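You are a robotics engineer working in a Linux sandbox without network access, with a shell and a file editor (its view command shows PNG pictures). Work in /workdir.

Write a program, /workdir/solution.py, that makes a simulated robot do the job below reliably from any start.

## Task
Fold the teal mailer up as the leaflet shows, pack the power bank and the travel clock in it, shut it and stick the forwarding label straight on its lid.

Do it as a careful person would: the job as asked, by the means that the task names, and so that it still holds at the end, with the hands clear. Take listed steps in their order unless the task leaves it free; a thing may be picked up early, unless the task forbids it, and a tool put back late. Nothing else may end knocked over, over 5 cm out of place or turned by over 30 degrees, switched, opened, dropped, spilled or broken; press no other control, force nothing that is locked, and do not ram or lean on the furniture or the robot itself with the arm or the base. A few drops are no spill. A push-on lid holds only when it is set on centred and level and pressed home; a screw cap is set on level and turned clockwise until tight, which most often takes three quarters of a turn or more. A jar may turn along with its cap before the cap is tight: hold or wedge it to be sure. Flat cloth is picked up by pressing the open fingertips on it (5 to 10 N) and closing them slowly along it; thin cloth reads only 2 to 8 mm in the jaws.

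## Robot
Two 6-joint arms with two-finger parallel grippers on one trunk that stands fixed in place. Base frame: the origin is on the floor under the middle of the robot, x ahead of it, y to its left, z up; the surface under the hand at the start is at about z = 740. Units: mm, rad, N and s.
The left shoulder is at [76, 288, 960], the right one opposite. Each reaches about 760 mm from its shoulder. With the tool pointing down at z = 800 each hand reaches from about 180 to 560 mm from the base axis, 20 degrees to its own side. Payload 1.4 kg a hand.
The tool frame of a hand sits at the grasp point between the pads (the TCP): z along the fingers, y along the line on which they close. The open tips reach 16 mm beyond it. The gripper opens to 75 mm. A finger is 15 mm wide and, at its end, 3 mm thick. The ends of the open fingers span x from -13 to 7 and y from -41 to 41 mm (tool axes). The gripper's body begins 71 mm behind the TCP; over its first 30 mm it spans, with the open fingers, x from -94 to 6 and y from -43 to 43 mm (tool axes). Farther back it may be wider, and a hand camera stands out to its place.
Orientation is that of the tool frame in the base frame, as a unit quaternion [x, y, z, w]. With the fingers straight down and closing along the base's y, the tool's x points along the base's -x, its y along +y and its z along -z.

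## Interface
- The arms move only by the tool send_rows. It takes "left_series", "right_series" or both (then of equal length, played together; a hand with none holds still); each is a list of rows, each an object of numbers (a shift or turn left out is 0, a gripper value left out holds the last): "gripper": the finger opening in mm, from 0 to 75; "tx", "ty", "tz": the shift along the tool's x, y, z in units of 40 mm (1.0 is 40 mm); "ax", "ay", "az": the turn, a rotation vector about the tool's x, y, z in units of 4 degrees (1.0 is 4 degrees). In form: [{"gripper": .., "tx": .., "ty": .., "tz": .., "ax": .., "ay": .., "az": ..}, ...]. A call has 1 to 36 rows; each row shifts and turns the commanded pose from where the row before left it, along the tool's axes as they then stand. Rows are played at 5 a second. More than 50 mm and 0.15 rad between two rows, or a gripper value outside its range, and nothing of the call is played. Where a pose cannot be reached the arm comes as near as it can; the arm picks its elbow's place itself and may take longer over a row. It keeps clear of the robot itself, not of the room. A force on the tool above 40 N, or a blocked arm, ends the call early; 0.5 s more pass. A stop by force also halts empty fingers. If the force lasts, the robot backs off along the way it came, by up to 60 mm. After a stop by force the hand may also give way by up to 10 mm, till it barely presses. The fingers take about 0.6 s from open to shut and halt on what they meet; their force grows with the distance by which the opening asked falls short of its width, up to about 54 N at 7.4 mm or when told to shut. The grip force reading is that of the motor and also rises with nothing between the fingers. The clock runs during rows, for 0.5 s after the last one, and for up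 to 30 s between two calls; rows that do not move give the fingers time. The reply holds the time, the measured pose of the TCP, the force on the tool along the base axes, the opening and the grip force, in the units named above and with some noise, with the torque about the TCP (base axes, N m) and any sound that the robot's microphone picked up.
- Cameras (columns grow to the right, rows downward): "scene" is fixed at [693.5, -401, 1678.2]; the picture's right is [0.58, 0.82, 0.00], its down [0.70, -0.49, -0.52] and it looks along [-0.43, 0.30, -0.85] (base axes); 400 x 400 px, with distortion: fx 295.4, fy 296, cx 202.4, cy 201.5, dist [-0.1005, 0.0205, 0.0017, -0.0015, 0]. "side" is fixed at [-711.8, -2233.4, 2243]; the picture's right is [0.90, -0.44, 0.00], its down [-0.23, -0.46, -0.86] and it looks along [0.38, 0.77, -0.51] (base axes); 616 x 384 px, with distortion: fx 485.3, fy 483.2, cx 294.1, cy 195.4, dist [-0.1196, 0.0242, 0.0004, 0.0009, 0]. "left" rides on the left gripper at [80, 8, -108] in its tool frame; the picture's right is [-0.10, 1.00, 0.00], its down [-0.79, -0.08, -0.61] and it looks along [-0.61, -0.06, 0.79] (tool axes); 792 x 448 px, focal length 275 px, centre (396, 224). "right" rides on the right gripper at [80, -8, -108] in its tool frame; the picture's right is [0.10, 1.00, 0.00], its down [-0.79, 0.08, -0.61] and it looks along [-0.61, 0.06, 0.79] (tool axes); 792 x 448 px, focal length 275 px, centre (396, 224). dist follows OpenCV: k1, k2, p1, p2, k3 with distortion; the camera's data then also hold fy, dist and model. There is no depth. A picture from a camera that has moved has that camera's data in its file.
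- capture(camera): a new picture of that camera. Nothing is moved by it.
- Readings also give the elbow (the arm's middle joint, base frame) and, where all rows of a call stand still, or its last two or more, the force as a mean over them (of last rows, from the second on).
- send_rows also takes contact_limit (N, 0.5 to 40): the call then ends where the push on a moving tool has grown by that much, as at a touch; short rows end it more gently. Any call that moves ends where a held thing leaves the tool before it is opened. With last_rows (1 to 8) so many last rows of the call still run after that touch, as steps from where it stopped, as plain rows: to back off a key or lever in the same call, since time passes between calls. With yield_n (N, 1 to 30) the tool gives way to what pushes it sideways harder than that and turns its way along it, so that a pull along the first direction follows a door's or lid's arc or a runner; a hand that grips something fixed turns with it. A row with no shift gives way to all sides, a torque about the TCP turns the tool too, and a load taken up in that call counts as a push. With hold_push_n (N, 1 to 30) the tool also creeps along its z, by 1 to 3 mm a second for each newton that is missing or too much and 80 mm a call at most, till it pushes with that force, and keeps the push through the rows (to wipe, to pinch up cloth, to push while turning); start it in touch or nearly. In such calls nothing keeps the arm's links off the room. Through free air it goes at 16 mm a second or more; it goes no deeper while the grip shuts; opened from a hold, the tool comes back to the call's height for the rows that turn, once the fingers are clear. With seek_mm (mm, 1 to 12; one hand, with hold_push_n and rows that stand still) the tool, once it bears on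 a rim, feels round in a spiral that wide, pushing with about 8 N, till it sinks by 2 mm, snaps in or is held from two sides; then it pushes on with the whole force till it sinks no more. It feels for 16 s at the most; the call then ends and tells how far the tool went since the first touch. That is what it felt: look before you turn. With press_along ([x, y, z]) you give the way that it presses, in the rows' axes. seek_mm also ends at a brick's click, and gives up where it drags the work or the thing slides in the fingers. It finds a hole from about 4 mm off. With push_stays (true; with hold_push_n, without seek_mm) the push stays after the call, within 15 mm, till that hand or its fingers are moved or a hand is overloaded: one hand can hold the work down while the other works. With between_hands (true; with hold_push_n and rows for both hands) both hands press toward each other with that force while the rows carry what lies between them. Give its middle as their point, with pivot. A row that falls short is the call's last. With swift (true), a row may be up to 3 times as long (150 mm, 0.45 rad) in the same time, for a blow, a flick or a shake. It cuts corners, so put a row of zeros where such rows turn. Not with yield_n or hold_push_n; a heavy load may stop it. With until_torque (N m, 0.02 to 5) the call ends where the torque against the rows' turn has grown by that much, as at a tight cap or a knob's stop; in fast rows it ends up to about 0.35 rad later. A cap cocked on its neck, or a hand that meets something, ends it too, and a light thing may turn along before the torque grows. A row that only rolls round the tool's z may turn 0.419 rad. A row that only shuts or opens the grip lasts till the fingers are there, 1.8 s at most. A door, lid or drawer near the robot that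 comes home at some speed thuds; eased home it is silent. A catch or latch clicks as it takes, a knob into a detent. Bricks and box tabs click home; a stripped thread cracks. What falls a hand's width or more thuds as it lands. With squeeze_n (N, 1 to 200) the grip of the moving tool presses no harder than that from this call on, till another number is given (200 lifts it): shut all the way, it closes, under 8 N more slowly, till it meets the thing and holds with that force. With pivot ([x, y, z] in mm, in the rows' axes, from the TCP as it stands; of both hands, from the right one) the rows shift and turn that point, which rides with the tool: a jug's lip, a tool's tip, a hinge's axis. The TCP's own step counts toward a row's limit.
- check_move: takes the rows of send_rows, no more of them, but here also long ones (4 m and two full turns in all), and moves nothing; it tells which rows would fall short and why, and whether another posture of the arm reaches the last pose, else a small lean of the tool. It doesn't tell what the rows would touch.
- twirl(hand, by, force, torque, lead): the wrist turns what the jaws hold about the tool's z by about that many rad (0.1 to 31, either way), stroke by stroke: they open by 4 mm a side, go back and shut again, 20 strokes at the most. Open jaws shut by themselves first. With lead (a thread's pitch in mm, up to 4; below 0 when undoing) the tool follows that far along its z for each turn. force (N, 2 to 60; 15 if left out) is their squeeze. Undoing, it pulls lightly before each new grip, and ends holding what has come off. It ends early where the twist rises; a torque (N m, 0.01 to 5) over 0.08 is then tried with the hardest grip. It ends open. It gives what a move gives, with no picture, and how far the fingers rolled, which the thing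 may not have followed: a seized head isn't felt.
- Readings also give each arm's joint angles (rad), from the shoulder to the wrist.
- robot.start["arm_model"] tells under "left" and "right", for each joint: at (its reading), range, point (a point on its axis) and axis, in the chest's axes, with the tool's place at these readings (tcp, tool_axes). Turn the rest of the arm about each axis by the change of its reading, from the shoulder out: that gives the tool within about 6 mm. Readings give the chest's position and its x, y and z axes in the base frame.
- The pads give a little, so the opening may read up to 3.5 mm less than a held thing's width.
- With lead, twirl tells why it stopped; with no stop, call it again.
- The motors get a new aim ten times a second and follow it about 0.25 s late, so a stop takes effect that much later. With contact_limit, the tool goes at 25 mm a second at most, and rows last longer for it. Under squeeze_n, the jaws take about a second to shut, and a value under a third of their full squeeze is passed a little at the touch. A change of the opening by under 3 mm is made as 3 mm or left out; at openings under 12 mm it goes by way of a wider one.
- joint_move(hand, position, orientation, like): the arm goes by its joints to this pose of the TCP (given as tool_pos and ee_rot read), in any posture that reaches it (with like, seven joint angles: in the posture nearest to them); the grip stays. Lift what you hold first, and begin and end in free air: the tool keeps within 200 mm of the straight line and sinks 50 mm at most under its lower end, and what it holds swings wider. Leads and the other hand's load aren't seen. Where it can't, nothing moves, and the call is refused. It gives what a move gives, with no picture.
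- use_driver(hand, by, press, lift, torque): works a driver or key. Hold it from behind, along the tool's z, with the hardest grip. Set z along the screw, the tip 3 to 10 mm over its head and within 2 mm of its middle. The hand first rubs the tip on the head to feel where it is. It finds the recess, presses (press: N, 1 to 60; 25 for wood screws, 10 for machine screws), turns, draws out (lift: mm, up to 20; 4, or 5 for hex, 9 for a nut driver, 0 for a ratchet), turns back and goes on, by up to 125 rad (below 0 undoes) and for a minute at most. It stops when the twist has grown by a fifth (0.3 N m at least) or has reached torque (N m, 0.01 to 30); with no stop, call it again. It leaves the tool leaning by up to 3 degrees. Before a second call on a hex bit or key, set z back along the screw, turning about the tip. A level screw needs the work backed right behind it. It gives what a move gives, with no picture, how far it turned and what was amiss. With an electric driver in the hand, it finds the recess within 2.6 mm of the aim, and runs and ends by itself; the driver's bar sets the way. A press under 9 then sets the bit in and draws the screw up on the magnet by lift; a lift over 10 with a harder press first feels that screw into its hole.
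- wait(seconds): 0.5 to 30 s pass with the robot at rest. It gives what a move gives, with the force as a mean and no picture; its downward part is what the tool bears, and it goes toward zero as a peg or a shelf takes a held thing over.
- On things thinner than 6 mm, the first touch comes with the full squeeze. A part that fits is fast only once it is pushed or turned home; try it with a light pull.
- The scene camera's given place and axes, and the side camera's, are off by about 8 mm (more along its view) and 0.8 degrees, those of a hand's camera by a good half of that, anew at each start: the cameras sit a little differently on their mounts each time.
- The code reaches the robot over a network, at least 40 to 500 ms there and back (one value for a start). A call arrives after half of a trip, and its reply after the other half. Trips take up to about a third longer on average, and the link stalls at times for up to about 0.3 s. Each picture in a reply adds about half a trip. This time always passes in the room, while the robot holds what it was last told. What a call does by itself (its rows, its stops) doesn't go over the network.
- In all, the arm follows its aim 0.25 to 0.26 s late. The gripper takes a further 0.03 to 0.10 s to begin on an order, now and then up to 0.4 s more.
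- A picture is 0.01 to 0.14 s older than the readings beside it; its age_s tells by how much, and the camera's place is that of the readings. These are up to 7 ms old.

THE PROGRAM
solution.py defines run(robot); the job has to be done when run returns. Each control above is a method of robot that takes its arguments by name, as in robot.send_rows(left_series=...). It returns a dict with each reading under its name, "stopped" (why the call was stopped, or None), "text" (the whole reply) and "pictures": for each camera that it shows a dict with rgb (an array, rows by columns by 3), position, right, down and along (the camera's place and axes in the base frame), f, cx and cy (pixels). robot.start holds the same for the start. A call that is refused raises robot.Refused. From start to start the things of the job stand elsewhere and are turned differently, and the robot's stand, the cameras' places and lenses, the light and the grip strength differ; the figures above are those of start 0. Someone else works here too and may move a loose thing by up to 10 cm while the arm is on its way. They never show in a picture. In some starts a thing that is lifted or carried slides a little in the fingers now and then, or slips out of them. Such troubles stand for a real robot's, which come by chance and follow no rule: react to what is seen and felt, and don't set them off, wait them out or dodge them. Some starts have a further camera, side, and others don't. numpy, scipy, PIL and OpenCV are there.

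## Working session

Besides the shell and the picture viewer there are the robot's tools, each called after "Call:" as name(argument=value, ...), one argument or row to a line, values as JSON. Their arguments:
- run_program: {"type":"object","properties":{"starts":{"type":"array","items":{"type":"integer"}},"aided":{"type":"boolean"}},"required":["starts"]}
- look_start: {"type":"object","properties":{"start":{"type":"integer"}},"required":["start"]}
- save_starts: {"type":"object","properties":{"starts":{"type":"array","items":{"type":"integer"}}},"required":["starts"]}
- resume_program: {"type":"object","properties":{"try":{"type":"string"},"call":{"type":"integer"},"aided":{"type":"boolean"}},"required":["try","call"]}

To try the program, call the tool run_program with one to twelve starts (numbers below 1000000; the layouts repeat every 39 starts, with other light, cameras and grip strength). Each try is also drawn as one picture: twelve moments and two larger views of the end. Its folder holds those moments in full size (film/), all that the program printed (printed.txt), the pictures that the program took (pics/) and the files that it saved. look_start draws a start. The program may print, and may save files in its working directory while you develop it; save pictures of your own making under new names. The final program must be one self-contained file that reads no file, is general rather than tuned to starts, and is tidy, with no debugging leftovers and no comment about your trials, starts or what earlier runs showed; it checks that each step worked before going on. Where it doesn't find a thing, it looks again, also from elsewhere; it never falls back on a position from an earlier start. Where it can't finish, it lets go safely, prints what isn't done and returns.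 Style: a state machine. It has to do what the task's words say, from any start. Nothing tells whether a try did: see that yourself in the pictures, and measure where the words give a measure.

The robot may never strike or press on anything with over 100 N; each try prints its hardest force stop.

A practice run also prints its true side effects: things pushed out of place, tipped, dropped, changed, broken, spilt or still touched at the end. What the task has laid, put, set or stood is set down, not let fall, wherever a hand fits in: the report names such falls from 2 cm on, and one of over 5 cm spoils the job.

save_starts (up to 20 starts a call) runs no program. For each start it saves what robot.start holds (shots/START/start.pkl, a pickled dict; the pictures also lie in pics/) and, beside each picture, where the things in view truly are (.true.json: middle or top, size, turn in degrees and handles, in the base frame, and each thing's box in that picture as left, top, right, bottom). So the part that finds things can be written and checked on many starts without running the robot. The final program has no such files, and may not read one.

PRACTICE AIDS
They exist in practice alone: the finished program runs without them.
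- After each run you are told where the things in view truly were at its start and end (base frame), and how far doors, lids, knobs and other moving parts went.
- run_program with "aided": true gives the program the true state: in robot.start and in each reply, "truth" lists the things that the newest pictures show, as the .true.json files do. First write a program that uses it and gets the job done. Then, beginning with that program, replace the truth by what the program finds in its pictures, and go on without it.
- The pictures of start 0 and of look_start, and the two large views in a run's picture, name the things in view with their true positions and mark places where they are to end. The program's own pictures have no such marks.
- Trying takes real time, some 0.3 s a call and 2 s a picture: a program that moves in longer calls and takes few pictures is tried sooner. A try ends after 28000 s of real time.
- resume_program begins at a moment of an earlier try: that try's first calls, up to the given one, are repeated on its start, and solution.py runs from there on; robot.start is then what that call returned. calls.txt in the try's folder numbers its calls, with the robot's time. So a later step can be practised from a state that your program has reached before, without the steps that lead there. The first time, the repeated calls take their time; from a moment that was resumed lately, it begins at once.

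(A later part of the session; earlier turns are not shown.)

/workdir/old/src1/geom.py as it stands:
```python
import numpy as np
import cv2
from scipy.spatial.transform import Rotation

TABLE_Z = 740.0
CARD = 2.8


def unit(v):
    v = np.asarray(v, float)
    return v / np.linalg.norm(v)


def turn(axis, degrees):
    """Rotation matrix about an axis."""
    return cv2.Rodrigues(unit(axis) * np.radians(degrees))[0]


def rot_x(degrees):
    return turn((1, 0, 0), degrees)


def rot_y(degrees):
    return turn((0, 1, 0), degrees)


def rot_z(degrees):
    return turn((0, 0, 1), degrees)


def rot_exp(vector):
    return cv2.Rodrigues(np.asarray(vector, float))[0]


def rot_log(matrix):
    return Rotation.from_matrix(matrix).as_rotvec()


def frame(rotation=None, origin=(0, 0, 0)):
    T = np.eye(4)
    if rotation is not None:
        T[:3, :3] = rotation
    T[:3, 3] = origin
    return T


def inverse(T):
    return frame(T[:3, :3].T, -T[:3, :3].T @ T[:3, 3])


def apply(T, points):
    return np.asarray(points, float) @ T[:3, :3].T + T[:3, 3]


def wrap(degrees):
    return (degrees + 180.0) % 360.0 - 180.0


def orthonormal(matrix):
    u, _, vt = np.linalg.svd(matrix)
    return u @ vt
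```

```bash
cd /workdir; cat src/estimate.py; sed -n 1,153p src/geom.py
```

```text
# ---------------------------------------------------------------- what is believed about arms and mailer

TIP = np.array([6.0, 39.2, 15.0])


class Edges:
    """Places in one picture at which the card's teal face should end, and where it was found to."""

    def __init__(self, shot, points, owner, pixels, normal):
        self.shot, self.points, self.owner, self.found, self.normal = shot, points, owner, pixels, normal
        self.seen, self.miss = np.ones(len(points), bool), np.zeros(len(points))

    def seek(self, reach):
        """Look across each edge, within reach pixels."""
        if len(self.points):
            offsets = np.arange(-reach - 3, reach + 3.01, 0.5)
            line = Colours(sample(self.shot.image, self.found[:, None] + offsets[:, None] * self.normal[:, None]))
            inside, beyond, offsets = line.teal[:, :-12], line.teal[:, 9:-3], offsets[6:-6]
            drop = (line.tint[:, 5:-7] - line.tint[:, 7:-5]) / (np.abs(line.tint[:, :-12]) + 12)
            drop *= (inside > 0.15) & (beyond < inside - 0.12)
            self.miss, height = peaks(drop * np.exp(-(offsets / reach) ** 2 / 3), offsets)
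            self.found, self.seen = self.found + self.miss[:, None] * self.normal, height > 0.08
        return self

    def agreement(self, pixels=1.5):
        return self.seen * np.exp(-(self.miss / pixels) ** 4)


class Belief:
    """One Gaussian over both arms' error terms, the mailer's place and its crease angles."""
    ARM = {'left': slice(0, ArmModel.SIZE), 'right': slice(ArmModel.SIZE, 2 * ArmModel.SIZE)}
    PLACE = slice(2 * ArmModel.SIZE, 2 * ArmModel.SIZE + 6)
    SHAPE = slice(PLACE.stop, PLACE.stop + BLANK.count)
    SIZE = SHAPE.stop
    WOBBLE = np.array([0.7, 0.7, 0.7, 0.2, 0.2, 0.2])

    def __init__(self, models):
        self.models = models
        self.mean = np.r_[ArmModel.MEAN, ArmModel.MEAN, 400, 0, TABLE_Z + CARD / 2, 0, 0, -90, np.zeros(BLANK.count)]
        self.cov = np.diag(np.r_[ArmModel.SPREAD, ArmModel.SPREAD, 30, 30, 0.05, 0.02, 0.02, 8,
                                 np.full(BLANK.count, 0.02)] ** 2)

    def box(self, mean=None):
        place = (self.mean if mean is None else mean)[self.PLACE]
        return frame(rot_z(place[5]) @ rot_exp(np.radians([place[3], place[4], 0])), place[:3])

    @property
    def place(self):
        return self.mean[self.PLACE][[0, 1, 5]]

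    @property
    def shape(self):
        return self.mean[self.SHAPE]

    def angle(self, name):
        return self.shape[BLANK.index[name]]

    def doubt(self, name):
        i = self.SHAPE.start + BLANK.index[name]
        return np.sqrt(self.cov[i, i])

    def reset(self, i, value, spread):
        self.cov[i, :] = self.cov[:, i] = 0
        self.cov[i, i], self.mean[i] = spread ** 2, value

    def expect(self, name, angle, spread):
        self.reset(self.SHAPE.start + BLANK.index[name], angle, spread)

    def put(self, place, shift, twist):
        for k, value, spread in zip((0, 1, 5), place, (shift, shift, twist)):
            self.reset(self.PLACE.start + k, value, spread)

    def lift(self, height):
        """The mailer hangs this high in a hand, or at 0 lies on the table."""
        for k, value, spread in ((2, TABLE_Z + CARD / 2 + height, 5), (3, 0, 4), (4, 0, 4)):
            self.reset(self.PLACE.start + k, value, spread if height else spread / 200)

    def loosen(self, shift, twist, bend):
        """Allow for the mailer having shifted and turned, and for its folded creases having moved."""
        spreads = np.zeros(self.SIZE)
        spreads[self.PLACE] = shift, shift, 0, 0, 0, twist
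        spreads[self.SHAPE] = np.where(np.abs(self.shape) > 8, bend, 0.3) * (np.arange(BLANK.count) > 0)
        self.cov += np.diag(spreads ** 2)

    def gain(self, shot, weights):
        """By how much a planned shot would lessen the doubt about some of the state."""
        jacobian = self.aim(shot, self.mean)
        J, wobble = self.linearise(self.edges(shot, self.mean), jacobian, self.mean)
        J = np.c_[J, wobble]
        H = J.T @ J / 9 + np.diag(np.r_[np.zeros(self.SIZE), self.WOBBLE ** -2])
        H[:self.SIZE, :self.SIZE] += np.linalg.inv(self.cov)
        return weights @ (np.sqrt(np.diag(self.cov)) - np.sqrt(np.diag(np.linalg.inv(H))[:self.SIZE]))

    def see_fingertips(self, shots):
        """Fix the camera's place on the hand from where it sees the open fingertips."""
        hand, pixels = shots[0].hand, fingertip_pixels([shot.image for shot in shots])
        if pixels is None:
            return
        model, part, mean = self.models[hand], self.ARM[hand], self.mean.copy()

        def pixels_at(terms):
            return shots[0].lens.project(apply(inverse(model.true_mount(terms)), [TIP * (1, -1, 1), TIP])).ravel()
        for _ in range(4):
            now = pixels_at(mean[part])
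            H = np.zeros((4, self.SIZE))
            for k in range(24, 30):
                H[:, part.start + k] = (pixels_at(mean[part] + 0.01 * np.eye(ArmModel.SIZE)[k]) - now) / 0.01
            gain = self.cov @ H.T @ np.linalg.inv(H @ self.cov @ H.T + 0.3 ** 2 * np.eye(4))
            mean = self.mean + gain @ (pixels.ravel() - now + H @ (mean - self.mean))
        if np.abs(pixels_at(mean[part]) - pixels.ravel()).max() < 1.5:
            self.adopt(mean, self.cov - gain @ H @ self.cov)

    def aim(self, shot, mean, wobble=np.zeros(6)):
        """Put a shot's camera where a state has it. Gives the camera's change with the arm's terms."""
        C, J = self.models[shot.hand].camera(mean[self.ARM[shot.hand]], shot.q, shot.load, shot.lean)
        shot.camera = frame(rot_exp(np.radians(wobble[3:])) @ C[:3, :3], C[:3, 3] + wobble[:3])
        return J

    def edges(self, shot, mean, panels=None):
        """The edges that a shot should show: those against anything but card, and those whose brown cut is in view."""
        lens, frames = shot.lens, BLANK.frames(mean[self.SHAPE])
        to_camera = inverse(shot.camera) @ self.box(mean)
        eye = inverse(to_camera)[:3, 3]
        index = np.arange(len(BLANK.owner)) if panels is None else np.flatnonzero(panels[BLANK.owner])
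        seen = apply(to_camera, apply(frames[BLANK.owner[index]], BLANK.edge[index]))
        shown = lens.shows(seen)
        index = index[shown][~shot.hidden(seen[shown])]
        panel, cut = frames[BLANK.owner[index]], BLANK.neighbour[index] < 0
        middle, face = apply(panel, BLANK.edge[index]), panel[:, :3, 2]
        along, outward = rotate(panel[:, :3, :3], BLANK.along[index]), rotate(panel[:, :3, :3], BLANK.outward[index])
        distance = np.linalg.norm(middle - eye, axis=1, keepdims=True)
        sight = (middle - eye) / distance
        across = unit(cross(along, sight) + 1e-9)
        across *= np.where((across * outward).sum(1, keepdims=True) < 0, -1, 1)
        step, rise = distance / lens.focal[0] * across, (across * face).sum(1)
        near, far = -np.sign((sight * face).sum(1)) * CARD / 2, np.sign(rise) * CARD / 2
        stripe = cut * np.abs((far - near) * rise) * lens.focal[0] / distance[:, 0]
        rim = middle + far[:, None] * face
        own, inside, just, farther = (BLANK.cast(frames, eye, targets).min(0) for targets in (
            middle - 0.5 * outward, middle - 2.5 * step, rim + 2 * step, rim + 5 * step))
        keep = (own > 1 - 4 / distance[:, 0]) & np.isfinite(inside) & (np.abs((along * sight).sum(1)) < 0.97)
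        keep &= np.isinf(just) & np.isinf(farther) | (stripe > 1.5) & (just > 1 - 2 / distance[:, 0])
        lift = np.where(cut, near, far)[keep, None]
        pixels, ahead, aside = (lens.project(apply(to_camera, (middle + shift)[keep] + lift * face[keep]))
                                for shift in (0, along, step))
        normal = unit((ahead - pixels)[:, ::-1] * (1, -1) + 1e-9)
        normal *= np.sign(((aside - pixels) * normal).sum(1, keepdims=True))
        return Edges(shot, BLANK.edge[index[keep]] + lift * UP, BLANK.owner[index[keep]], pixels, normal)

    def linearise(self, edges, camera_jacobian, mean):
        """Work out the edges' misses in pixels. Gives their change with the state and with the picture's wobble."""
        lens, C, box = edges.shot.lens, edges.shot.camera, self.box(mean)
        frames = box @ BLANK.frames(mean[self.SHAPE])
        world = apply(frames[edges.owner], edges.points)
        seen = apply(inverse(C), world)
        seen[:, 2] = np.maximum(seen[:, 2], 5.0)
        edges.miss = ((edges.found - lens.project(seen)) * edges.normal).sum(1)
        scaled = edges.normal * lens.focal / seen[:, 2:]
        pull = np.c_[scaled, -(scaled * seen[:, :2]).sum(1) / seen[:, 2]] @ C[:3, :3].T
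        by_camera = -np.c_[pull, cross(world - C[:3, 3], pull)]
        J = np.zeros((len(world), self.SIZE))
        J[:, self.ARM[edges.shot.hand]] = by_camera @ camera_jacobian
        box_axes = np.c_[box[:3, :2], UP]
        J[:, self.PLACE] = np.c_[pull, np.radians(cross(world - box[:3, 3], pull) @ box_axes)]
        axes, pivots = rotate(frames[:, :3, :3], BLANK.axis), apply(frames, BLANK.pivot)
        swing = cross(world, pull) @ axes.T - pull @ cross(axes, pivots).T
        J[:, self.SHAPE] = np.radians(swing) * BLANK.carries[:, edges.owner].T
        J[:, self.SHAPE.start] = 0
        return J, by_camera * np.r_[1, 1, 1, np.radians([1, 1, 1])]

    def fit(self, shots, start, reaches, panels=None):
        """Fit the state to pictures, from a first guess. Gives mean, covariance and edges; the belief stays as it is."""
        size = self.SIZE + 6 * len(shots)
        prior, x = np.zeros((2, size))
        prior[:self.SIZE], x[:self.SIZE] = self.mean, start
        knowledge = np.diag(np.r_[np.zeros(self.SIZE), np.tile(self.WOBBLE ** -2, len(shots))])
        knowledge[:self.SIZE, :self.SIZE] = np.linalg.inv(self.cov)
        wobbles = [slice(first, first + 6) for first in range(self.SIZE, size, 6)]
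        for reach in reaches:
            for shot, part in zip(shots, wobbles):
                self.aim(shot, x, x[part])
            found = [self.edges(shot, x, panels).seek(reach) for shot in shots]
            for _ in range(3):
                H, g = knowledge.copy(), knowledge @ (prior - x)
                for part, edges in zip(wobbles, found):
                    J = np.zeros((len(edges.points), size))
                    J[:, :self.SIZE], J[:, part] = self.linearise(edges, self.aim(edges.shot, x, x[part]), x)
                    noise = 0.3 * reach
                    weight = edges.seen / noise ** 2 / (1 + (edges.miss / noise) ** 2)
                    H += J.T @ (J * weight[:, None])
                    g += J.T @ (edges.miss * weight)
                x = x + np.linalg.solve(H, g)
        return x[:self.SIZE], np.linalg.inv(H)[:self.SIZE, :self.SIZE], found

    def scan(self, shots, mean, i, panels):
        """The angle of a crease, within the doubt about it, at which some panels' edges meet the pictures, if any."""
        k, mean = self.SHAPE.start + i, mean.copy()
        spread = np.sqrt(self.cov[k, k])
        angles = self.mean[k] + 3.0 * np.arange(-int(0.9 * spread), int(0.9 * spread) + 1)
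        angles = angles[(angles > (-60 if 'ear' in BLANK.names[i] else -25)) & (angles < 130)]
        scores = -((angles - self.mean[k]) / spread) ** 2 / 2
        for n, mean[k] in enumerate(angles):
            scores[n] += sum((self.edges(shot, mean, panels).seek(4).agreement(3) - 0.4).sum() for shot in shots)
        return angles[scores.argmax()] if scores.max(initial=0) > 3.5 else None

    def interpret(self, shots, start=None, reaches=(16, 10, 6)):
        """Fit the panels that are known best, then scan the doubtful creases, then fit all that were found."""
        doubtful = np.sqrt(np.diag(self.cov)[self.SHAPE]) > 6

        def known():
            return ~BLANK.carries[doubtful].any(0)
        mean = self.fit(shots, self.mean if start is None else start, reaches, known())[0]
        for i in np.flatnonzero(doubtful):
            if known()[BLANK.parent[i]]:
                doubtful[i] = False
                angle = self.scan(shots, mean, i, BLANK.carries[i] & known())
                doubtful[i] = angle is None
                mean[self.SHAPE.start + i] = self.shape[i] if angle is None else angle
        return self.fit(shots, mean, (6, 4, 3), known())

    def adopt(self, mean, cov):
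        self.mean, self.cov = mean.copy(), (cov + cov.T) / 2
        for hand in HANDS:
            self.models[hand].terms = self.mean[self.ARM[hand]].copy()
import enum
import itertools
import re
from collections import Counter
from contextlib import contextmanager

import cv2
import numpy as np
from scipy import ndimage
from scipy.optimize import least_squares, minimize
from scipy.sparse import csgraph, csr_matrix
from scipy.spatial.transform import Rotation

TABLE_Z = 740.0
CARD = 2.8
HANDS = ('left', 'right')
SIDE = {'left': 1, 'right': -1}
OTHER = {'left': 'right', 'right': 'left'}
X, Y, UP = np.eye(3)


class Setback(Exception):
    """A step did not come out as it should."""


# ---------------------------------------------------------------- frames (4 x 4, singly or stacked)

def unit(v):
    v = np.asarray(v, float)
    return v / np.linalg.norm(v, axis=-1, keepdims=True)


def cross(a, b):
    a, b = np.asarray(a, float), np.asarray(b, float)
    return a[..., [1, 2, 0]] * b[..., [2, 0, 1]] - a[..., [2, 0, 1]] * b[..., [1, 2, 0]]


def turn(axis, degrees):
    """Rotation matrices about axes."""
    skew = cross(np.eye(3), unit(axis)[..., None, :])
    angle = np.radians(degrees)[..., None, None]
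    return np.eye(3) + np.sin(angle) * skew + (1 - np.cos(angle)) * (skew @ skew)


def rot_x(degrees):
    return turn(X, degrees)


def rot_y(degrees):
    return turn(Y, degrees)


def rot_z(degrees):
    return turn(UP, degrees)


def rot_exp(vector):
    return cv2.Rodrigues(np.asarray(vector, float))[0]


def rot_log(matrix):
    return Rotation.from_matrix(matrix).as_rotvec()


def frame(rotation=None, origin=(0, 0, 0)):
    rotation, origin = np.eye(3) if rotation is None else rotation, np.asarray(origin, float)
    T = np.zeros(np.broadcast_shapes(rotation.shape[:-2], origin.shape[:-1]) + (4, 4))
    T[..., :3, :3], T[..., :3, 3], T[..., 3, 3] = rotation, origin, 1
    return T


def rotate(R, vectors):
    return (R @ np.asarray(vectors, float)[..., None])[..., 0]


def inverse(T):
    R = np.swapaxes(T[..., :3, :3], -1, -2)
    return frame(R, -rotate(R, T[..., :3, 3]))


def apply(T, points):
    if T.ndim == 2:
        return np.asarray(points, float) @ T[:3, :3].T + T[:3, 3]
    return rotate(T[..., :3, :3], points) + T[..., :3, 3]


def placed(R, place, point):
    """The frame with axes R that has its own point at a given place."""
    return frame(R, np.asarray(place, float) - rotate(R, point))


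def backed(poses, distances):
    """Tool frames drawn back along their own fingers."""
    return poses @ frame(None, -np.reshape(distances, (-1, 1)) * UP)


def lifted(poses, heights):
    return frame(None, np.multiply.outer(heights, UP)) @ poses


def pointing(along, camera_side):
    """Tool axes with the fingers along one direction and the camera toward another."""
    z = unit(along)
    y = unit(cross(z, camera_side))
    return np.stack(np.broadcast_arrays(cross(y, z), y, z), -1)


def vectors(x, y, z):
    return np.stack(np.broadcast_arrays(x, y, z), -1).astype(float)


def sin(degrees):
    return np.sin(np.radians(degrees))


def cos(degrees):
    return np.cos(np.radians(degrees))


def heading(vector):
    return np.degrees(np.arctan2(vector[..., 1], vector[..., 0]))


def wrap(degrees):
    return (degrees + 180.0) % 360.0 - 180.0


def orthonormal(matrix):
    u, _, vt = np.linalg.svd(matrix)
    return u @ vt


def blend(A, B, t, point=(0, 0, 0)):
    """A frame part way from A to B; the given tool point goes in a straight line."""
    R = A[:3, :3] @ rot_exp(t * rot_log(A[:3, :3].T @ B[:3, :3]))
    return placed(R, (1 - t) * apply(A, point) + t * apply(B, point), point)


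def apart(A, B, point=(0, 0, 0)):
    """Distance (mm) and angle (degrees) between two frames."""
    angle = np.degrees(np.linalg.norm(rot_log(A[:3, :3].T @ B[:3, :3])))
    return np.linalg.norm(apply(A, point) - apply(B, point)), angle


def densify(start, goals, step, angle=5.0, point=(0, 0, 0)):
    """Frames, one a row, that lead from start through the goals."""
    path = []
    for goal in goals:
        distance, twist = apart(start, goal, point)
        count = max(1, int(np.ceil(max(distance / step, twist / angle) - 1e-6)))
        path += [blend(start, goal, (i + 1) / count, point) for i in range(count)]
        start = goal
```

```bash
cd /workdir; wc -l old/src2/exp_093.py old/src2/dev.py old/exp_092.py; cat old/src2/exp_093.py | head -230
```

```text
  166 old/src2/exp_093.py
  258 old/src2/dev.py
  176 old/exp_092.py
  600 total
def pokes(ear):
    al = 1 if ear in ('back_earR', 'front_earL') else -1
    return [Family(poke_stroke(ear, 40, 2.2, 156), up=(1, -1), along=[al * 90], lean=(20, 32, 45, 58), twist=range(0, 360, 30), first=(-35, -20, -5), last=(15, 30, 45))]
CL = [Family(clamp_stroke('front'), side=(1, -1), lean=(-15, 0, 15, 30), along=(-40, -20, 0, 20, 40))]

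def low(ear, end=152):
    al = 1 if ear in ('back_earR', 'front_earL') else -1
    return [Family(poke_stroke(ear, 40, 2.2, end, .5), up=[al], along=[al * 76, al * 82], lean=(35, 45, 55), twist=range(0, 360, 30), first=(-20, -5, 10), last=(15, 30))]

def fixed(st): return [Family(st.family.build, **{k: list(v) for k, v in st.values.items()})]

def roll(L, end, hold, nudge=True):
    s = 1 if end == 'R' else -1; name = 'outer' + end
    sh = L.belief.shape.copy(); L.belief.expect('back', 88, 1)
    w, h = L.pair([Family(roll_stroke(end), side=(1, -1), lean=(10, 20, 30), along=(-15, 0, 15), first=[35])], hold)
    L.belief.expect('back', sh[2], 1); L.clamp(h); L.shift(press=5); L.upright(89, 5)
    if nudge: L.nudge(L.choose(Family(nudge_stroke(end, upright=104), lean=(20, 35, 50, 60), slope=(50, 65, 80, 90), twist=range(0, 360, 30)), hands=[w.hand]))
    L.tilt(s, 8)
    near = w.legs['near']; L.travel(w.hand, L.belief.box() @ near.poses[0], 4); L.leg(w, 'near', part=slice(1, 2), rest=1)
    L.rig.move(w.hand, L.belief.box() @ near.poses[1] @ frame(None, (0, 0, 30)), step=6, rest=2)
    L.shift(press=7); L.leg(w, 'up', part=slice(0, 5), step=8); L.probe('up', w, name); L.look(w.hand, 3, 1); L.extra['roll'] = w.values; L.save('up' + end)
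    L.leg(w, 'up', part=slice(5, 8), step=8); L.probe('up', w, name)
    offset = L.follow(w, 'over', name); L.save('over' + end)
    for i in range(3): L.leg(w, 'down', part=slice(i, i + 1), step=5, rest=1); L.probe('down', w, name)
    L.leg(w, 'shut', step=4, rest=2, squeeze_n=20); L.probe('shut', w, name)
    L.rig.grip(w.hand, 0, squeeze_n=30, rest=5); L.probe('shut', w, name)
    T = L.arms[w.hand].tool; L.rig.grip(w.hand, 20, rest=1); L.rig.move(w.hand, frame(None, 16 * UP) @ T, rest=1); L.rig.grip(w.hand, 0, squeeze_n=7, rest=6); L.probe('light', w, name)
    L.rig.move(w.hand, [T] * 2, forces=-10 * UP, step=3, rest=2); L.probe('slid', w, name); L.rig.move(w.hand, [T] * 2, rest=1)
    L.rig.grip(w.hand, 30, squeeze_n=200); L.probe('open', w, name); L.leg(w, 'leave'); L.look(w.hand, 2, .5); L.state('rolled'); L.home(w.hand)
    L.unclamp(); L.home(h.hand); L.sync(h.hand); L.state('free'); L.save('rolled' + end)

def WP(e): return [Family(poke_stroke('wing'+e,40,3.5,160),up=[SIGN[e]],along=[SIGN[e]*172],lean=(20,35,50,65),twist=range(0,360,30),first=(-35,-20,-5),last=(15,30,45,70))]
def SC(*ends): return [Family(clamp_stroke('outer'+e),side=(1,-1),lean=(15,30,45,55),along=(-20,0,20)) for e in ends]
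TK=[Family(tuck_stroke(85),side=(1,-1),lean=(-30,-15,0,15,30),along=(-25,0,25),slope=[3],back=(5,10,15))]
CS=[Family(close_stroke(112, 37),side=(1,-1),lean=(-30,-15,0,15,30),along=(-25,0,25))]

def spot(L, name):
    t = L.robot.truth[name]; return inverse(L.belief.box()) @ frame(rot_z(t['yaw']), (t['centre'][0] - 2, t['centre'][1] + 1, 740))

def lift(L, name, half, h, families):
    for _ in range(5):
        t = L.robot.truth[name]; take = None
        for k, values in enumerate(families):
            try: take = L.choose(Family(thing_stroke(spot(L, name), half), **values), hands=[h]); break
            except Setback: pass
        near = take.legs['near']; L.travel(h, L.belief.box() @ near.poses[0], near.openings[0])
        L.leg(take, 'near', part=slice(1, 2), rest=1); L.rig.settle(h, L.belief.box() @ near.poses[1], near.point); L.robot.capture(camera=h)
        if np.linalg.norm(np.array(L.robot.truth[name]['centre']) - t['centre']) < 3: break
    L.leg(take, 'in', step=8, rest=2); L.rig.settle(h, L.belief.box() @ take.legs['in'].poses[0], near.point)
    L.say('gripped', L.rig.grip(h, 0, squeeze_n=25, rest=6)); L.robot.capture(camera=h)
    L.leg(take, 'near', part=slice(None, None, -1), openings=0, rest=1); L.robot.capture(camera=h); L.say(L.arms[h].width, L.robot.now.get(name))
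    return take, k

def lower(L, name, put):
    h = put.hand; near = put.legs['near']; L.travel(h, frame(None, 25 * UP) @ L.belief.box() @ near.poses[0], 0); L.look(h, 2, .5)
    L.leg(put, 'near', openings=0, rest=1); L.rig.settle(h, L.belief.box() @ near.poses[1], near.point); L.probe('over', put, 'outerR')
    L.leg(put, 'in', openings=0, step=5, rest=2); L.probe('down', put, 'outerR'); L.say(L.robot.now.get(name))
    L.rig.grip(h, near.openings[0], squeeze_n=200); L.leg(put, 'near', part=slice(None, None, -1), rest=1); L.robot.capture(camera=h); L.say(L.robot.now.get(name))

def pack(L, name, x):
    t = L.robot.truth[name]; half = np.array(t['size']) / 2; del L.planner.blocks[name]
    put = L.choose(Family(thing_stroke(frame(None, (x, 4, 1.4)), half, 8), facing=(1, -1), lean=(30, 35), tilt=[-np.sign(x) * 10], skew=[0], along=[0]), hands=['right']); h = put.hand
    direct = dict(facing=(1, -1), lean=put.values['lean'], tilt=(0, 5, -5), skew=(0, 10, -10), along=[0])
    wide = dict(facing=(1, -1), lean=(25, 35, 45), tilt=(0, 5, -5, 10, -10), skew=(0, 10, -10, 18, -18), along=[0, 15, -15])
    take, k = lift(L, name, half, h, [direct, wide])
    if k:
        same = {n: list(v) for n, v in take.values.items()}
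        park = L.choose(*[Family(thing_stroke(inverse(L.belief.box()) @ frame(rot_z(yaw), (480, -380, 740)), half), **same) for yaw in range(0, 360, 30) if abs(wrap(2 * (yaw - 90))) < 70], hands=[h])
        lower(L, name, park); lift(L, name, half, h, [direct])
    lower(L, name, put)

def CW(e): return [Family(curl_stroke('wing'+e,33,4),side=(1,-1),lean=(-50,-35,-20,0,20,35,50),along=[SIGN[e]*165],first=(-35,-20,0),last=(0,12))]
def wing(L, e):
    name = 'wing' + e
    w, h = L.pair(CW(e), SC('R', 'L') + CL); L.clamp(h); L.shift(press=6)
    near = w.legs['near']; L.travel(w.hand, L.belief.box() @ near.poses[0], near.openings[0]); L.look(w.hand, 2, .5); w.reshape(L.belief.shape); near = w.legs['near']
    L.leg(w, 'near', part=slice(1, 2), rest=1); L.rig.settle(w.hand, L.belief.box() @ near.poses[1], near.point)
    L.follow(w, 'over', name, part=slice(1, 8), tolerance=6, most=12)
    L.leg(w, 'shut', step=5, rest=3, squeeze_n=15); L.probe('shut', w, name)
    L.leg(w, 'back', step=6, squeeze_n=200); L.probe('back', w, name); L.leg(w, 'leave'); L.belief.expect(name, 88, 3); L.look(w.hand, 2, .5); L.state('curled')
    L.home(w.hand); L.unclamp(); L.home(h.hand); L.state('free'); L.save(name)

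def tuck(L):
    w = L.choose(*TK); L.bite(w, 'tuck')
    L.leg(w, 'over', step=8, rest=2); L.probe('over', w, 'tuck'); L.state(cams=['scene']); L.leg(w, 'back', step=8, rest=2); L.probe('back', w, 'tuck')
    L.rig.grip(w.hand, 36); L.leg(w, 'leave'); L.belief.expect('tuck', 60, 3); L.sync(w.hand); L.state('tucked'); L.home(w.hand); L.state('free'); L.save('tuck')

def vee(L, w, tag):
    L.robot.capture(camera='scene'); a = true_angles(L.robot); m = L.robot.truth['teal mailer']; arm = L.arms[w.hand]
    for k in ('lid', 'tuck'):
        if k in a: L.belief.expect(k, a[k], 1)
    off = L.extra['off']
    K = frame(rot_z(m['yaw'] + off[2]), (m['centre'][0] + off[0], m['centre'][1] + off[1], 741.4)) @ BLANK.crease('tuck', L.belief.shape); side, lean = w.values['side'][0], w.values['lean'][0]
    A, B = (apply(inverse(K) @ arm.tool, fingertip(lean, s * side * arm.width / 2)) for s in (1, -1))
    L.say(tag, 'lid', a.get('lid'), 'tuck', a.get('tuck'), 'A', A, 'B r %.0f a %.0f' % (np.hypot(B[0], B[2]), np.degrees(np.arctan2(B[2], B[0]))), 'w', arm.width, 'F', K[:3, :3].T @ arm.force, m['centre'], m['yaw'], m['tilt'])
    return L.belief.angle('lid'), L.belief.angle('tuck')

def close(L):
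    w = L.choose(*CS); h = w.hand; arm = L.arms[h]
    near = w.legs['near']; L.travel(w.hand, L.belief.box() @ near.poses[0], near.openings[0]); L.look(w.hand, 2, .5); w.reshape(L.belief.shape); near = w.legs['near']
    m = L.robot.truth['teal mailer']; L.extra['off'] = L.belief.mean[L.belief.PLACE][[0, 1, 5]] - [*m['centre'][:2], m['yaw']]
    L.leg(w, 'near', part=slice(1, 2), rest=1); L.rig.settle(w.hand, L.belief.box() @ near.poses[1], near.point)
    offset = np.zeros(3); tight = 0
    def go(name, i, radial=True, times=3):
        nonlocal offset
        leg = w.legs[name]
        for _ in range(times):
            box = L.belief.box(); pose = box @ leg.poses[i]
            L.rig.move(h, frame(None, offset) @ pose, leg.openings[i] - tight, box[:3, :3] @ leg.forces[i], leg.point, step=7, rest=1)
            error = apply(pose, leg.point) - apply(arm.tool, leg.point)
            if not radial:
                u = (box @ BLANK.crease('tuck', leg.shape[i]))[:3, 0]; error -= u * (u @ error)
            offset = offset + 0.8 * error; offset *= min(1, 22 / np.linalg.norm(offset))
            if np.linalg.norm(error) < 3: break
        return vee(L, w, f'{name}{i} e {box[:3, :3].T @ error} o {box[:3, :3].T @ offset}')
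    for i in (1, 2, 3, 4): go('over', i, times=2)
    go('shut', 0); lid, tuck = go('shut', 1); L.robot.capture(camera=h)
    def tighten(tuck):
        nonlocal tight
        for _ in range(3):
            if tuck >= 107: break
            tight += 3.1; L.rig.grip(h, arm.opening - 3.1); lid, tuck = vee(L, w, 'tighter')
    pass
    for i in range(3): lid, tuck = go('swing', i, True, 3)
    L.robot.capture(camera=h)
    for i in range(3): go('lower', i, True, 2)
    L.robot.capture(camera=h); tight = 0
    for i in range(5): go('press', i, True, 2 if i < 3 else 1)
    L.leg(w, 'leave', step=6); vee(L, w, 'left'); L.sync(w.hand); L.home(w.hand); L.state('end', cams=['scene']); L.save('closed')

TK=[Family(tuck_stroke(110),side=(1,-1),lean=(-45,-30,-15,0,15,30,45),along=(-25,0,25),slope=(3,15,30),back=(10,20,30,40))]
def tuck(L):
    w, h = L.pair(TK, SC('R', 'L') + CL); L.clamp(h); L.shift(press=6); L.bite(w, 'tuck')
    L.leg(w, 'over', step=8, rest=2); L.probe('over', w, 'tuck'); L.state(cams=['scene']); L.leg(w, 'back', step=8, rest=2); L.probe('back', w, 'tuck')
    L.rig.grip(w.hand, 36); L.leg(w, 'leave'); L.belief.expect('tuck', 60, 3); L.sync(w.hand); L.state('tucked'); L.home(w.hand); L.unclamp(); L.home(h.hand); L.state('free', cams=['scene']); L.save('tuck')

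def label(L):
    t = L.robot.truth['forwarding label']; c = np.array([555, 296, 815.]); h = 'left'; arm = L.arms[h]
    L.planner.blocks['feeder'] = Block(frame(rot_z(-37), c) @ frame(None, (49, 0, -38)), (60, 60, 37))
    edge = inverse(L.belief.box()) @ frame(rot_z(-217), c) @ frame(None, (35, 0, 0))
    w = L.choose(Family(peel_stroke(edge), side=[1], lean=[0], slope=[20]), hands=[h])
    def see(tag, *cams):
        for cam in cams: L.robot.capture(camera=cam)
        l, f = L.robot.now.get('forwarding label', {}), L.robot.now.get('label feeder', {}); m = L.robot.truth['teal mailer']
        L.say(tag, 'tip', L.tip(h), arm.width, arm.force, 'label', apply(inverse(frame(rot_z(m['yaw']), m['centre'])), l.get('centre', (0, 0, 0))), l.get('yaw', 0) - m['yaw'], l.get('tilt'), l.get('foot_top_z'), 'box', m['centre'], m['yaw'], f.get('centre'))
    near = w.legs['near']; L.travel(h, L.belief.box() @ near.poses[0], near.openings[0]); L.leg(w, 'near', part=slice(1, 2), rest=1); L.rig.settle(h, L.belief.box() @ near.poses[1], near.point)
    L.leg(w, 'in', step=6, rest=1); L.rig.settle(h, L.belief.box() @ w.legs['in'].poses[0], near.point); see('in', h)
    L.rig.grip(h, 0, rest=4); L.leg(w, 'peel', step=5, rest=4); see('peel', 'scene'); L.leg(w, 'lift', step=5, rest=1); see('lift', 'scene')
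    L.save('peeled')
    w = L.choose(Family(lay_stroke(12), facing=(90, -90), side=[1], lean=[0], slope=(20, 25, 30, 35)), hands=[h])
    near = w.legs['near']; L.travel(h, L.belief.box() @ near.poses[0], 0); L.rig.settle(h, L.belief.box() @ near.poses[0], near.point)
    watch(L, 'right', L.belief.box()[:3, 3] + (0, 0, 80)); see('near', 'right'); L.save('above')
    L.leg(w, 'near', part=slice(1, 2), rest=1); L.rig.settle(h, L.belief.box() @ near.poses[1], near.point); see('near', 'right')
    for i in range(4): L.leg(w, 'down', part=slice(i, i + 1), step=4, rest=1); L.rig.settle(h, L.belief.box() @ w.legs['down'].poses[i], near.point, 2); see('down', 'right')
    L.extra['lay'] = w.values; L.save('laid')

def trial(robot):
    L = Lab(robot); L.say('t0', time.time())
    m = L.robot.truth['teal mailer']; L.belief.put(m['centre'][0], m['centre'][1], m['yaw'], 15, 3)
    L.home(); L.robot.capture(camera='scene')
    for h in HANDS: L.robot.capture(camera=h)
    L.place_things(); L.calibrate(5)
    for h, n in (('right', 'power bank'), ('right', 'travel clock'), ('left', 'forwarding label')):
        try: watch(L, h, np.array(L.robot.truth[n]['centre']), 200); L.robot.capture(camera=h)
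        except Exception as e: L.say(n, repr(e))
    L.home(); L.save('cal'); L.say('t1', time.time())
```

```bash
cd /workdir; grep -n "def \|^class" old/src2/dev.py; sed -n '/def tilt/,/^    def [a-z]*(/p;/def nudge/,/^    def [a-z]*(/p;/def upright/,/^    def [a-z]*(/p;/def shift/,/^    def [a-z]*(/p;/def clamp/,/^    def [a-z]*(/p' old/src2/dev.py | head -80; tail -40 old/exp_092.py; cat src/model.py | sed -n 1,150p
```

```text
8:class Log:
9:    def __init__(s, robot):
12:    def dump(s, name, kw, r):
18:    def __getattr__(s, name):
19:        def call(**kw):
25:def true_angles(log): return {SHORT[n]: t['now'] for n, t in log.now.items() if n in SHORT}
29:class Lab:
30:    def __init__(s, robot, resume=None):
42:    def place_things(s):
48:    def say(s, *a):
51:    def save(s, name):
56:    def tip(s, hand, point=TIP_END):
59:    def state(s, tag='', hand=None, cams=()):
65:    def travel(s, hand, goal, opening=None):
70:    def home(s, *hands):
73:    def leg(s, stroke, name, part=slice(None), openings=None, **kw):
77:    def look(s, hand, shift=0, twist=0, true_shape=True, reaches=(20, 14, 9, 6, 4, 3)):
85:    def true_shape(s, cam='scene'):
89:    def calibrate(s, count=6):
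111:    def choose(s, *families, **kw):
117:    def pair(s, works, holds):
123:    def hold(s, st):
127:    def unhold(s, st):
131:    def probe(s, tag, st, name):
136:    def pinch(L, name, roll, leans, alongs, push=14, squeeze=8, gap=5, hands=HANDS):
139:        def tips(): return ' '.join(str(apply(inverse(L.belief.box() @ K) @ arm.tool, fingertip(lean, s * side * arm.width / 2))) for s in (-1, 1))
140:        def state(tag, cams=()): L.state(f'{tag} {tips()} w {arm.width} F {(L.belief.box() @ K)[:3, :3].T @ arm.force}', cams=cams)
153:    def bite(L, w, name):
159:    def sync(L, hand):
165:    def fold(L, w, name, iron=True):
173:    def poke(L, w, name):
180:    def follow(L, w, name, tag, offset=None, tolerance=4, most=22, part=slice(None)):
191:    def nudge(L, w):
195:    def tilt(L, s, deg):
200:    def drag(L, w, x, y, yaw):
207:    def clamp(L, st):
212:    def shift(L, x=None, y=None, yaw=None, lift=0, press=0):
223:    def upright(L, deg, press=7):
228:    def unclamp(L):
231:    def carry(L, x, y, yaw, hands=HANDS, keep=False, sides=(1, -1), alongs=(-40, 0, 40), leans=(-15, 0, 15, 30)):
241:def run(robot):
247:def watch(L, h, target, distance=190, tries=400):
    def nudge(L, w):
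        near = w.legs['near']; L.travel(w.hand, L.belief.box() @ near.poses[0], 0); L.leg(w, 'near', part=slice(1, 2)); L.leg(w, 'push', step=8, rest=2); L.state('pushed', cams=['scene'])
        L.leg(w, 'leave', step=6); L.belief.expect('back', 87, 2); L.true_shape(); L.state('nudged')

    def tilt(L, s, deg):
    def tilt(L, s, deg):
        p = np.array([-s * FLOOR_X, 0, 0]); h = L.extra['holder']
        goal = L.belief.box() @ placed(rot_y(-s * deg), p, p) @ L.extra['grip']
        L.rig.move(h, goal, step=6, angle=3, rest=2); L.rig.settle(h, goal); L.state('tilted', h, ['scene'])

    def drag(L, w, x, y, yaw):
    def clamp(L, st):
        near = st.legs['near']; h = st.hand; L.travel(h, L.belief.box() @ near.poses[0], near.openings[0]); L.look(h, 2, .5); st.reshape(L.belief.shape); near = st.legs['near']
        L.leg(st, 'near', part=slice(1, 2), rest=1); L.leg(st, 'in', rest=2); L.rig.settle(h, L.belief.box() @ st.legs['in'].poses[-1])
        L.rig.grip(h, 0, rest=3); L.extra['grip'] = inverse(L.belief.box()) @ L.arms[h].tool; L.extra['holder'] = h; L.state('clamped', h, [h])

    def shift(L, x=None, y=None, yaw=None, lift=0, press=0):
    def shift(L, x=None, y=None, yaw=None, lift=0, press=0):
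        h = L.extra['holder']; p = L.belief.mean[L.belief.PLACE]
        if x is not None: p[0], p[1], p[5] = x, y, yaw
        i = L.belief.PLACE.start
        for k, v, sp in ((2, 741.4 + lift, 4 if lift else .05), (3, 0, 3 if lift else .02), (4, 0, 3 if lift else .02)): L.belief.reset(i + k, v, sp)
        goal = L.belief.box() @ L.extra['grip']
        L.rig.move(h, goal, step=12, angle=4, rest=2)
        if press: L.rig.move(h, [goal] * 3, forces=np.array([.4, .8, 1])[:, None] * press * -UP, rest=2)
        else: L.rig.settle(h, goal)
        L.state('shifted', h, ['scene'])

    def upright(L, deg, press=7):
    def upright(L, deg, press=7):
        K = BLANK.crease('front', L.belief.shape); d = deg - L.belief.angle('front')
        L.extra['grip'] = K @ frame(rot_y(-d)) @ inverse(K) @ L.extra['grip']; L.belief.expect('front', deg, 1)
        L.rig.move(L.extra['holder'], L.belief.box() @ L.extra['grip'], forces=-press * UP, angle=3, rest=2); L.state('upright', L.extra['holder'], ['scene'])

    def unclamp(L):
def label(L):
    t = L.robot.truth['forwarding label']; c = np.array([555, 296, 815.]); h = 'left'; arm = L.arms[h]
    L.planner.blocks['feeder'] = Block(frame(rot_z(-37), c) @ frame(None, (49, 0, -38)), (60, 60, 37))
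    edge = inverse(L.belief.box()) @ frame(rot_z(-217), c) @ frame(None, (35, 0, 0))
    w = L.choose(Family(peel_stroke(edge), side=[1], lean=[0], slope=[20]), hands=[h])
    def see(tag, *cams):
        for cam in cams: L.robot.capture(camera=cam)
        l, f = L.robot.now.get('forwarding label', {}), L.robot.now.get('label feeder', {}); m = L.robot.truth['teal mailer']
        L.say(tag, 'tip', L.tip(h), arm.width, arm.force, 'label', apply(inverse(frame(rot_z(m['yaw']), m['centre'])), l.get('centre', (0, 0, 0))), l.get('yaw', 0) - m['yaw'], l.get('tilt'), l.get('foot_top_z'), 'box', m['centre'], m['yaw'], f.get('centre'))
    near = w.legs['near']; L.travel(h, L.belief.box() @ near.poses[0], near.openings[0]); L.leg(w, 'near', part=slice(1, 2), rest=1); L.rig.settle(h, L.belief.box() @ near.poses[1], near.point)
    L.leg(w, 'in', step=6, rest=1); L.rig.settle(h, L.belief.box() @ w.legs['in'].poses[0], near.point); see('in', h)
    L.rig.grip(h, 0, rest=4); L.leg(w, 'peel', step=5, rest=4); see('peel', 'scene'); L.leg(w, 'lift', step=5, rest=1); see('lift', 'scene')
    L.save('peeled')
    w = L.choose(Family(lay_stroke(12), facing=(90, -90), side=[1], lean=[0], slope=(20, 25, 30, 35)), hands=[h])
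    near = w.legs['near']; L.travel(h, L.belief.box() @ near.poses[0], 0); L.rig.settle(h, L.belief.box() @ near.poses[0], near.point)
    watch(L, 'right', L.belief.box()[:3, 3] + (0, 0, 80)); see('near', 'right'); L.save('above')
    L.leg(w, 'near', part=slice(1, 2), rest=1); L.rig.settle(h, L.belief.box() @ near.poses[1], near.point); see('near', 'right')
    for i in range(4): L.leg(w, 'down', part=slice(i, i + 1), step=4, rest=1); L.rig.settle(h, L.belief.box() @ w.legs['down'].poses[i], near.point, 2); see('down', 'right')
    L.extra['lay'] = w.values; L.save('laid')

def trial(robot):
    L = Lab(robot, '/workdir/runs/091_start34/ck_laid.pkl'); h = 'left'; arm = L.arms[h]
    L.planner.blocks.pop('power bank', 0); L.planner.blocks.pop('travel clock', 0)
    def see(tag, *cams):
        for cam in cams: L.robot.capture(camera=cam)
        l = L.robot.now.get('forwarding label', {}); m = L.robot.truth['teal mailer']
        L.say(tag, 'tip', L.tip(h), arm.width, arm.force, 'label', apply(inverse(frame(rot_z(m['yaw']), m['centre'])), l.get('centre', (0, 0, 0))), l.get('yaw', 0) - m['yaw'], l.get('tilt'), l.get('foot_top_z'), 'box', m['centre'], m['yaw'], L.arms['right'].force)
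    lay = Stroke(Family(lay_stroke(12), **{k: list(v) for k, v in L.extra['lay'].items()}), 0, h, L.belief.shape)
    def dab(x, y, opening=0, keep=False):
        found = L.planner.strokes([Family(dab_stroke((x, y), 8, opening), facing=range(0, 360, 30) if not opening else (0, 180), lean=(0, 15, 30, 45))], L.belief.box(), L.belief.shape, ['right'], count=30)
        st = max(found, key=lambda s: min(s.score, Bulk.between(s.balls[0], arm.balls[0]).min() - 14)); L.say(st.values, st.score, Bulk.between(st.balls[0], arm.balls[0]).min())
        L.hold(st); see('dab', 'right')
        if not keep: L.unhold(st); see('dabbed', 'right')
        return st
    st = dab(10, 8, keep=True)
    L.rig.grip(h, 10, rest=2); see('open', 'right')
    for i in range(4): L.leg(lay, 'out', part=slice(i, i + 1), step=4, rest=1); see('out', 'right')
    L.unhold(st); L.home(h); see('free', 'right'); L.save('out')
    dab(-30, -22); dab(50, -22); dab(50, 28); dab(-30, 28)
    L.home('right'); watch(L, 'right', L.belief.box()[:3, 3] + (0, 0, 64), 130); see('end', 'right'); L.say(L.robot.now.get('forwarding label'))


# ---------------------------------------------------------------- the mailer's shape
#
# Box frame: origin in the middle of the floor panel, in the card's middle plane; x along the long side
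# (+x is the side named R), +y toward the lid, z up. Outlines are given as they lie in the flat blank.

FLOOR_X, FLOOR_Y = 88.2, 56.5
WALL = 63.0
EAR_X, WING_X = 85.0, 77.0
SIGN = {'R': 1, 'L': -1}
TOP_X, INNER_X, INNER_END = 151.2, 158.2, 217.0
LID_Y, TUCK_Y, TUCK_END, FRONT_END = 119.5, 229.0, 286.0, 117.3


def box_at(places):
    """The box frame for places (x, y, yaw) on the table."""
    x, y, yaw = np.moveaxis(np.asarray(places, float), -1, 0)
    return frame(rot_z(yaw), vectors(x, y, TABLE_Z + CARD / 2))


def arc(x, y, radius, start, end, count):
    return [(x + radius * np.cos(a), y + radius * np.sin(a)) for a in np.radians(np.linspace(start, end, count))]


def mirrored(half):
    return half + [(-x, y) for x, y in half[::-1]]


def blank_panels():
    """name: (parent, point on the crease, crease axis, outline)."""
    panels = {
        'floor': (None, (0, 0), (1, 0), mirrored([(FLOOR_X, -FLOOR_Y), (FLOOR_X, FLOOR_Y)])),
        'front': ('floor', (0, -FLOOR_Y), (-1, 0),
                  mirrored(arc(0, -FRONT_END, 10.5, 67, 0, 3) + [(EAR_X, -FRONT_END), (EAR_X, -FLOOR_Y)])),
        'back': ('floor', (0, FLOOR_Y), (1, 0), mirrored([(EAR_X, FLOOR_Y), (EAR_X, LID_Y)])),
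        'lid': ('back', (0, LID_Y), (1, 0), mirrored([(WING_X, LID_Y), (WING_X, TUCK_Y)])),
        'tuck': ('lid', (0, TUCK_Y), (1, 0), mirrored([(72, TUCK_Y)] + arc(50, TUCK_END - 22, 22, 0, 90, 5))),
    }
    ear = [(EAR_X, 59.5), (133, 59.5), (135.6, 62), (135.6, 100.3), (112, 113.9), (EAR_X, 116)]
    wing = [(WING_X, 122.5), (88, 124), (102, 132), (118.5, 149.5), (130, 168), (130, 203), (WING_X, 222)]
    for side, s in (('R', 1), ('L', -1)):
        def sided(points):
            return [(s * x, y) for x, y in points]
        for name, parent, crease, outline in (
                ('front_ear', 'front', EAR_X, [(x, -y) for x, y in ear]),
                ('back_ear', 'back', EAR_X, ear),
                ('wing', 'lid', WING_X, wing),
                ('outer', 'floor', FLOOR_X, [(FLOOR_X, -57), (TOP_X, -57), (TOP_X, 57), (FLOOR_X, 57)]),
                ('top', 'outer' + side, TOP_X, [(TOP_X, -53.2), (INNER_X, -53.2), (INNER_X, 53.2), (TOP_X, 53.2)]),
                ('inner', 'top' + side, INNER_X, [(INNER_X, -53.2), (INNER_END, -50), (INNER_END, 50), (INNER_X, 53.2)])):
            panels[name + side] = (parent, (s * crease, 0), (0, -s), sided(outline))
    return panels


class Blank:
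    """Panels and creases of the mailer. A shape is an array of crease angles in degrees, one a panel."""

    def __init__(self):
        panels = blank_panels()
        self.names = list(panels)
        self.index = {name: i for i, name in enumerate(self.names)}
        self.parent = [self.index.get(p[0], -1) for p in panels.values()]
        self.pivot = np.array([(*p[1], 0) for p in panels.values()], float)
        self.axis = np.array([(*p[2], 0) for p in panels.values()], float)
        self.outlines = [self.anticlockwise(np.array(p[3], float)) for p in panels.values()]
        self.count = len(self.names)
        self.carries = np.eye(self.count, dtype=bool)
        for i in range(1, self.count):
            self.carries[:, i] |= self.carries[:, self.parent[i]]
        self.chart = np.full((960, 960), -1, np.int8)
        for i, outline in enumerate(self.outlines):
            cv2.fillPoly(self.chart, [np.round(self.to_chart(outline) * 16).astype(np.int32)], i, shift=4)
        self.distances = np.array([self.distance_map(outline) for outline in self.outlines])
        self.sample_edges()

    @staticmethod
    def anticlockwise(outline):
        following = np.roll(outline, -1, 0)
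        area = (outline[:, 0] * following[:, 1] - outline[:, 1] * following[:, 0]).sum()
        return outline if area > 0 else outline[::-1]

    @staticmethod
    def distance_map(outline):
        image = np.ones((700, 700), np.uint8)
        cv2.fillPoly(image, [np.round((outline + (350, 280)) * 16).astype(np.int32)], 0, shift=4)
        return np.minimum(cv2.distanceTransform(image, cv2.DIST_L2, 5) + 0.5, 255).astype(np.uint8)

    @staticmethod
    def to_chart(points):
        return (points + (240, 160)) * 2

    def panel_at(self, points):
        """The panel that holds each point of the flat blank, or -1."""
        cell = np.clip(np.round(self.to_chart(points)), 0, 959).astype(int)
        return self.chart[cell[..., 1], cell[..., 0]]

    def sample_edges(self, spacing=4.0):
        points, along, owner = [], [], []
        for i, outline in enumerate(self.outlines):
            for a, b in zip(outline, np.roll(outline, -1, 0)):
                length = np.linalg.norm(b - a)
                count = int(round(length / spacing)) if length > 7.5 else 0
                for t in (np.arange(count) + 0.5) / max(count, 1):
                    points.append((*(a + (b - a) * t), 0))
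                    along.append((*(b - a) / length, 0))
                    owner.append(i)
        self.edge, self.along, self.owner = np.array(points), np.array(along), np.array(owner)
        self.outward = np.c_[self.along[:, 1], -self.along[:, 0], self.along[:, 2]]
        self.neighbour = self.panel_at((self.edge + 0.9 * self.outward)[:, :2])

    def frames(self, shape):
        """For each panel, the transform from flat-blank coordinates to the box frame."""
        out = placed(turn(self.axis, shape), self.pivot, self.pivot)
        out[..., 0, :, :] = np.eye(4)
        for i in range(1, self.count):
            out[..., i, :, :] = out[..., self.parent[i], :, :] @ out[..., i, :, :]
        return out

    def changed(self, shape, **angles):
        """A shape, or a series of them, with some creases at other angles."""
        out = np.tile(shape, np.broadcast_shapes(*map(np.shape, angles.values())) + (1,))
        for name, angle in angles.items():
            out[..., self.index[name]] = angle
        return out

    def crease(self, name, shape):
        """A panel's crease as a frame: x out along the unfolded panel, z the way it folds."""
        i = self.index[name]
        axes = np.c_[cross(UP, self.axis[i]), -self.axis[i], UP]
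        return self.frames(shape)[..., self.parent[i], :, :] @ frame(axes, self.pivot[i])

    def gaps(self, frames, points):
        """Distance from points (.., n, 3) to each panel (.., panel, n)."""
        local = (points[..., None, :, :] - frames[..., None, :3, 3]) @ frames[..., :3, :3]
        cell = np.clip(np.round(local[..., :2] + (350, 280)), 0, 699).astype(int)
        beside = self.distances[np.arange(self.count)[:, None], cell[..., 1], cell[..., 0]]
        return np.hypot(beside, local[..., 2]) - CARD / 2

    def cast(self, frames, eye, targets):
        """Per panel, the fraction of the way from the eye to each target at which it is hit (inf: missed)."""
        R, t = frames[:, :3, :3], frames[:, :3, 3]
        origin = np.einsum('kji,kj->ki', R, eye - t)
        rays = (targets - eye) @ R
        depth = -origin[:, 2:] / np.where(np.abs(rays[..., 2]) < 1e-6, 1e-6, rays[..., 2])
        hit = self.panel_at(origin[:, None, :2] + depth[..., None] * rays[..., :2])
        return np.where((hit == np.arange(self.count)[:, None]) & (depth > 0), depth, np.inf)


BLANK = Blank()
```

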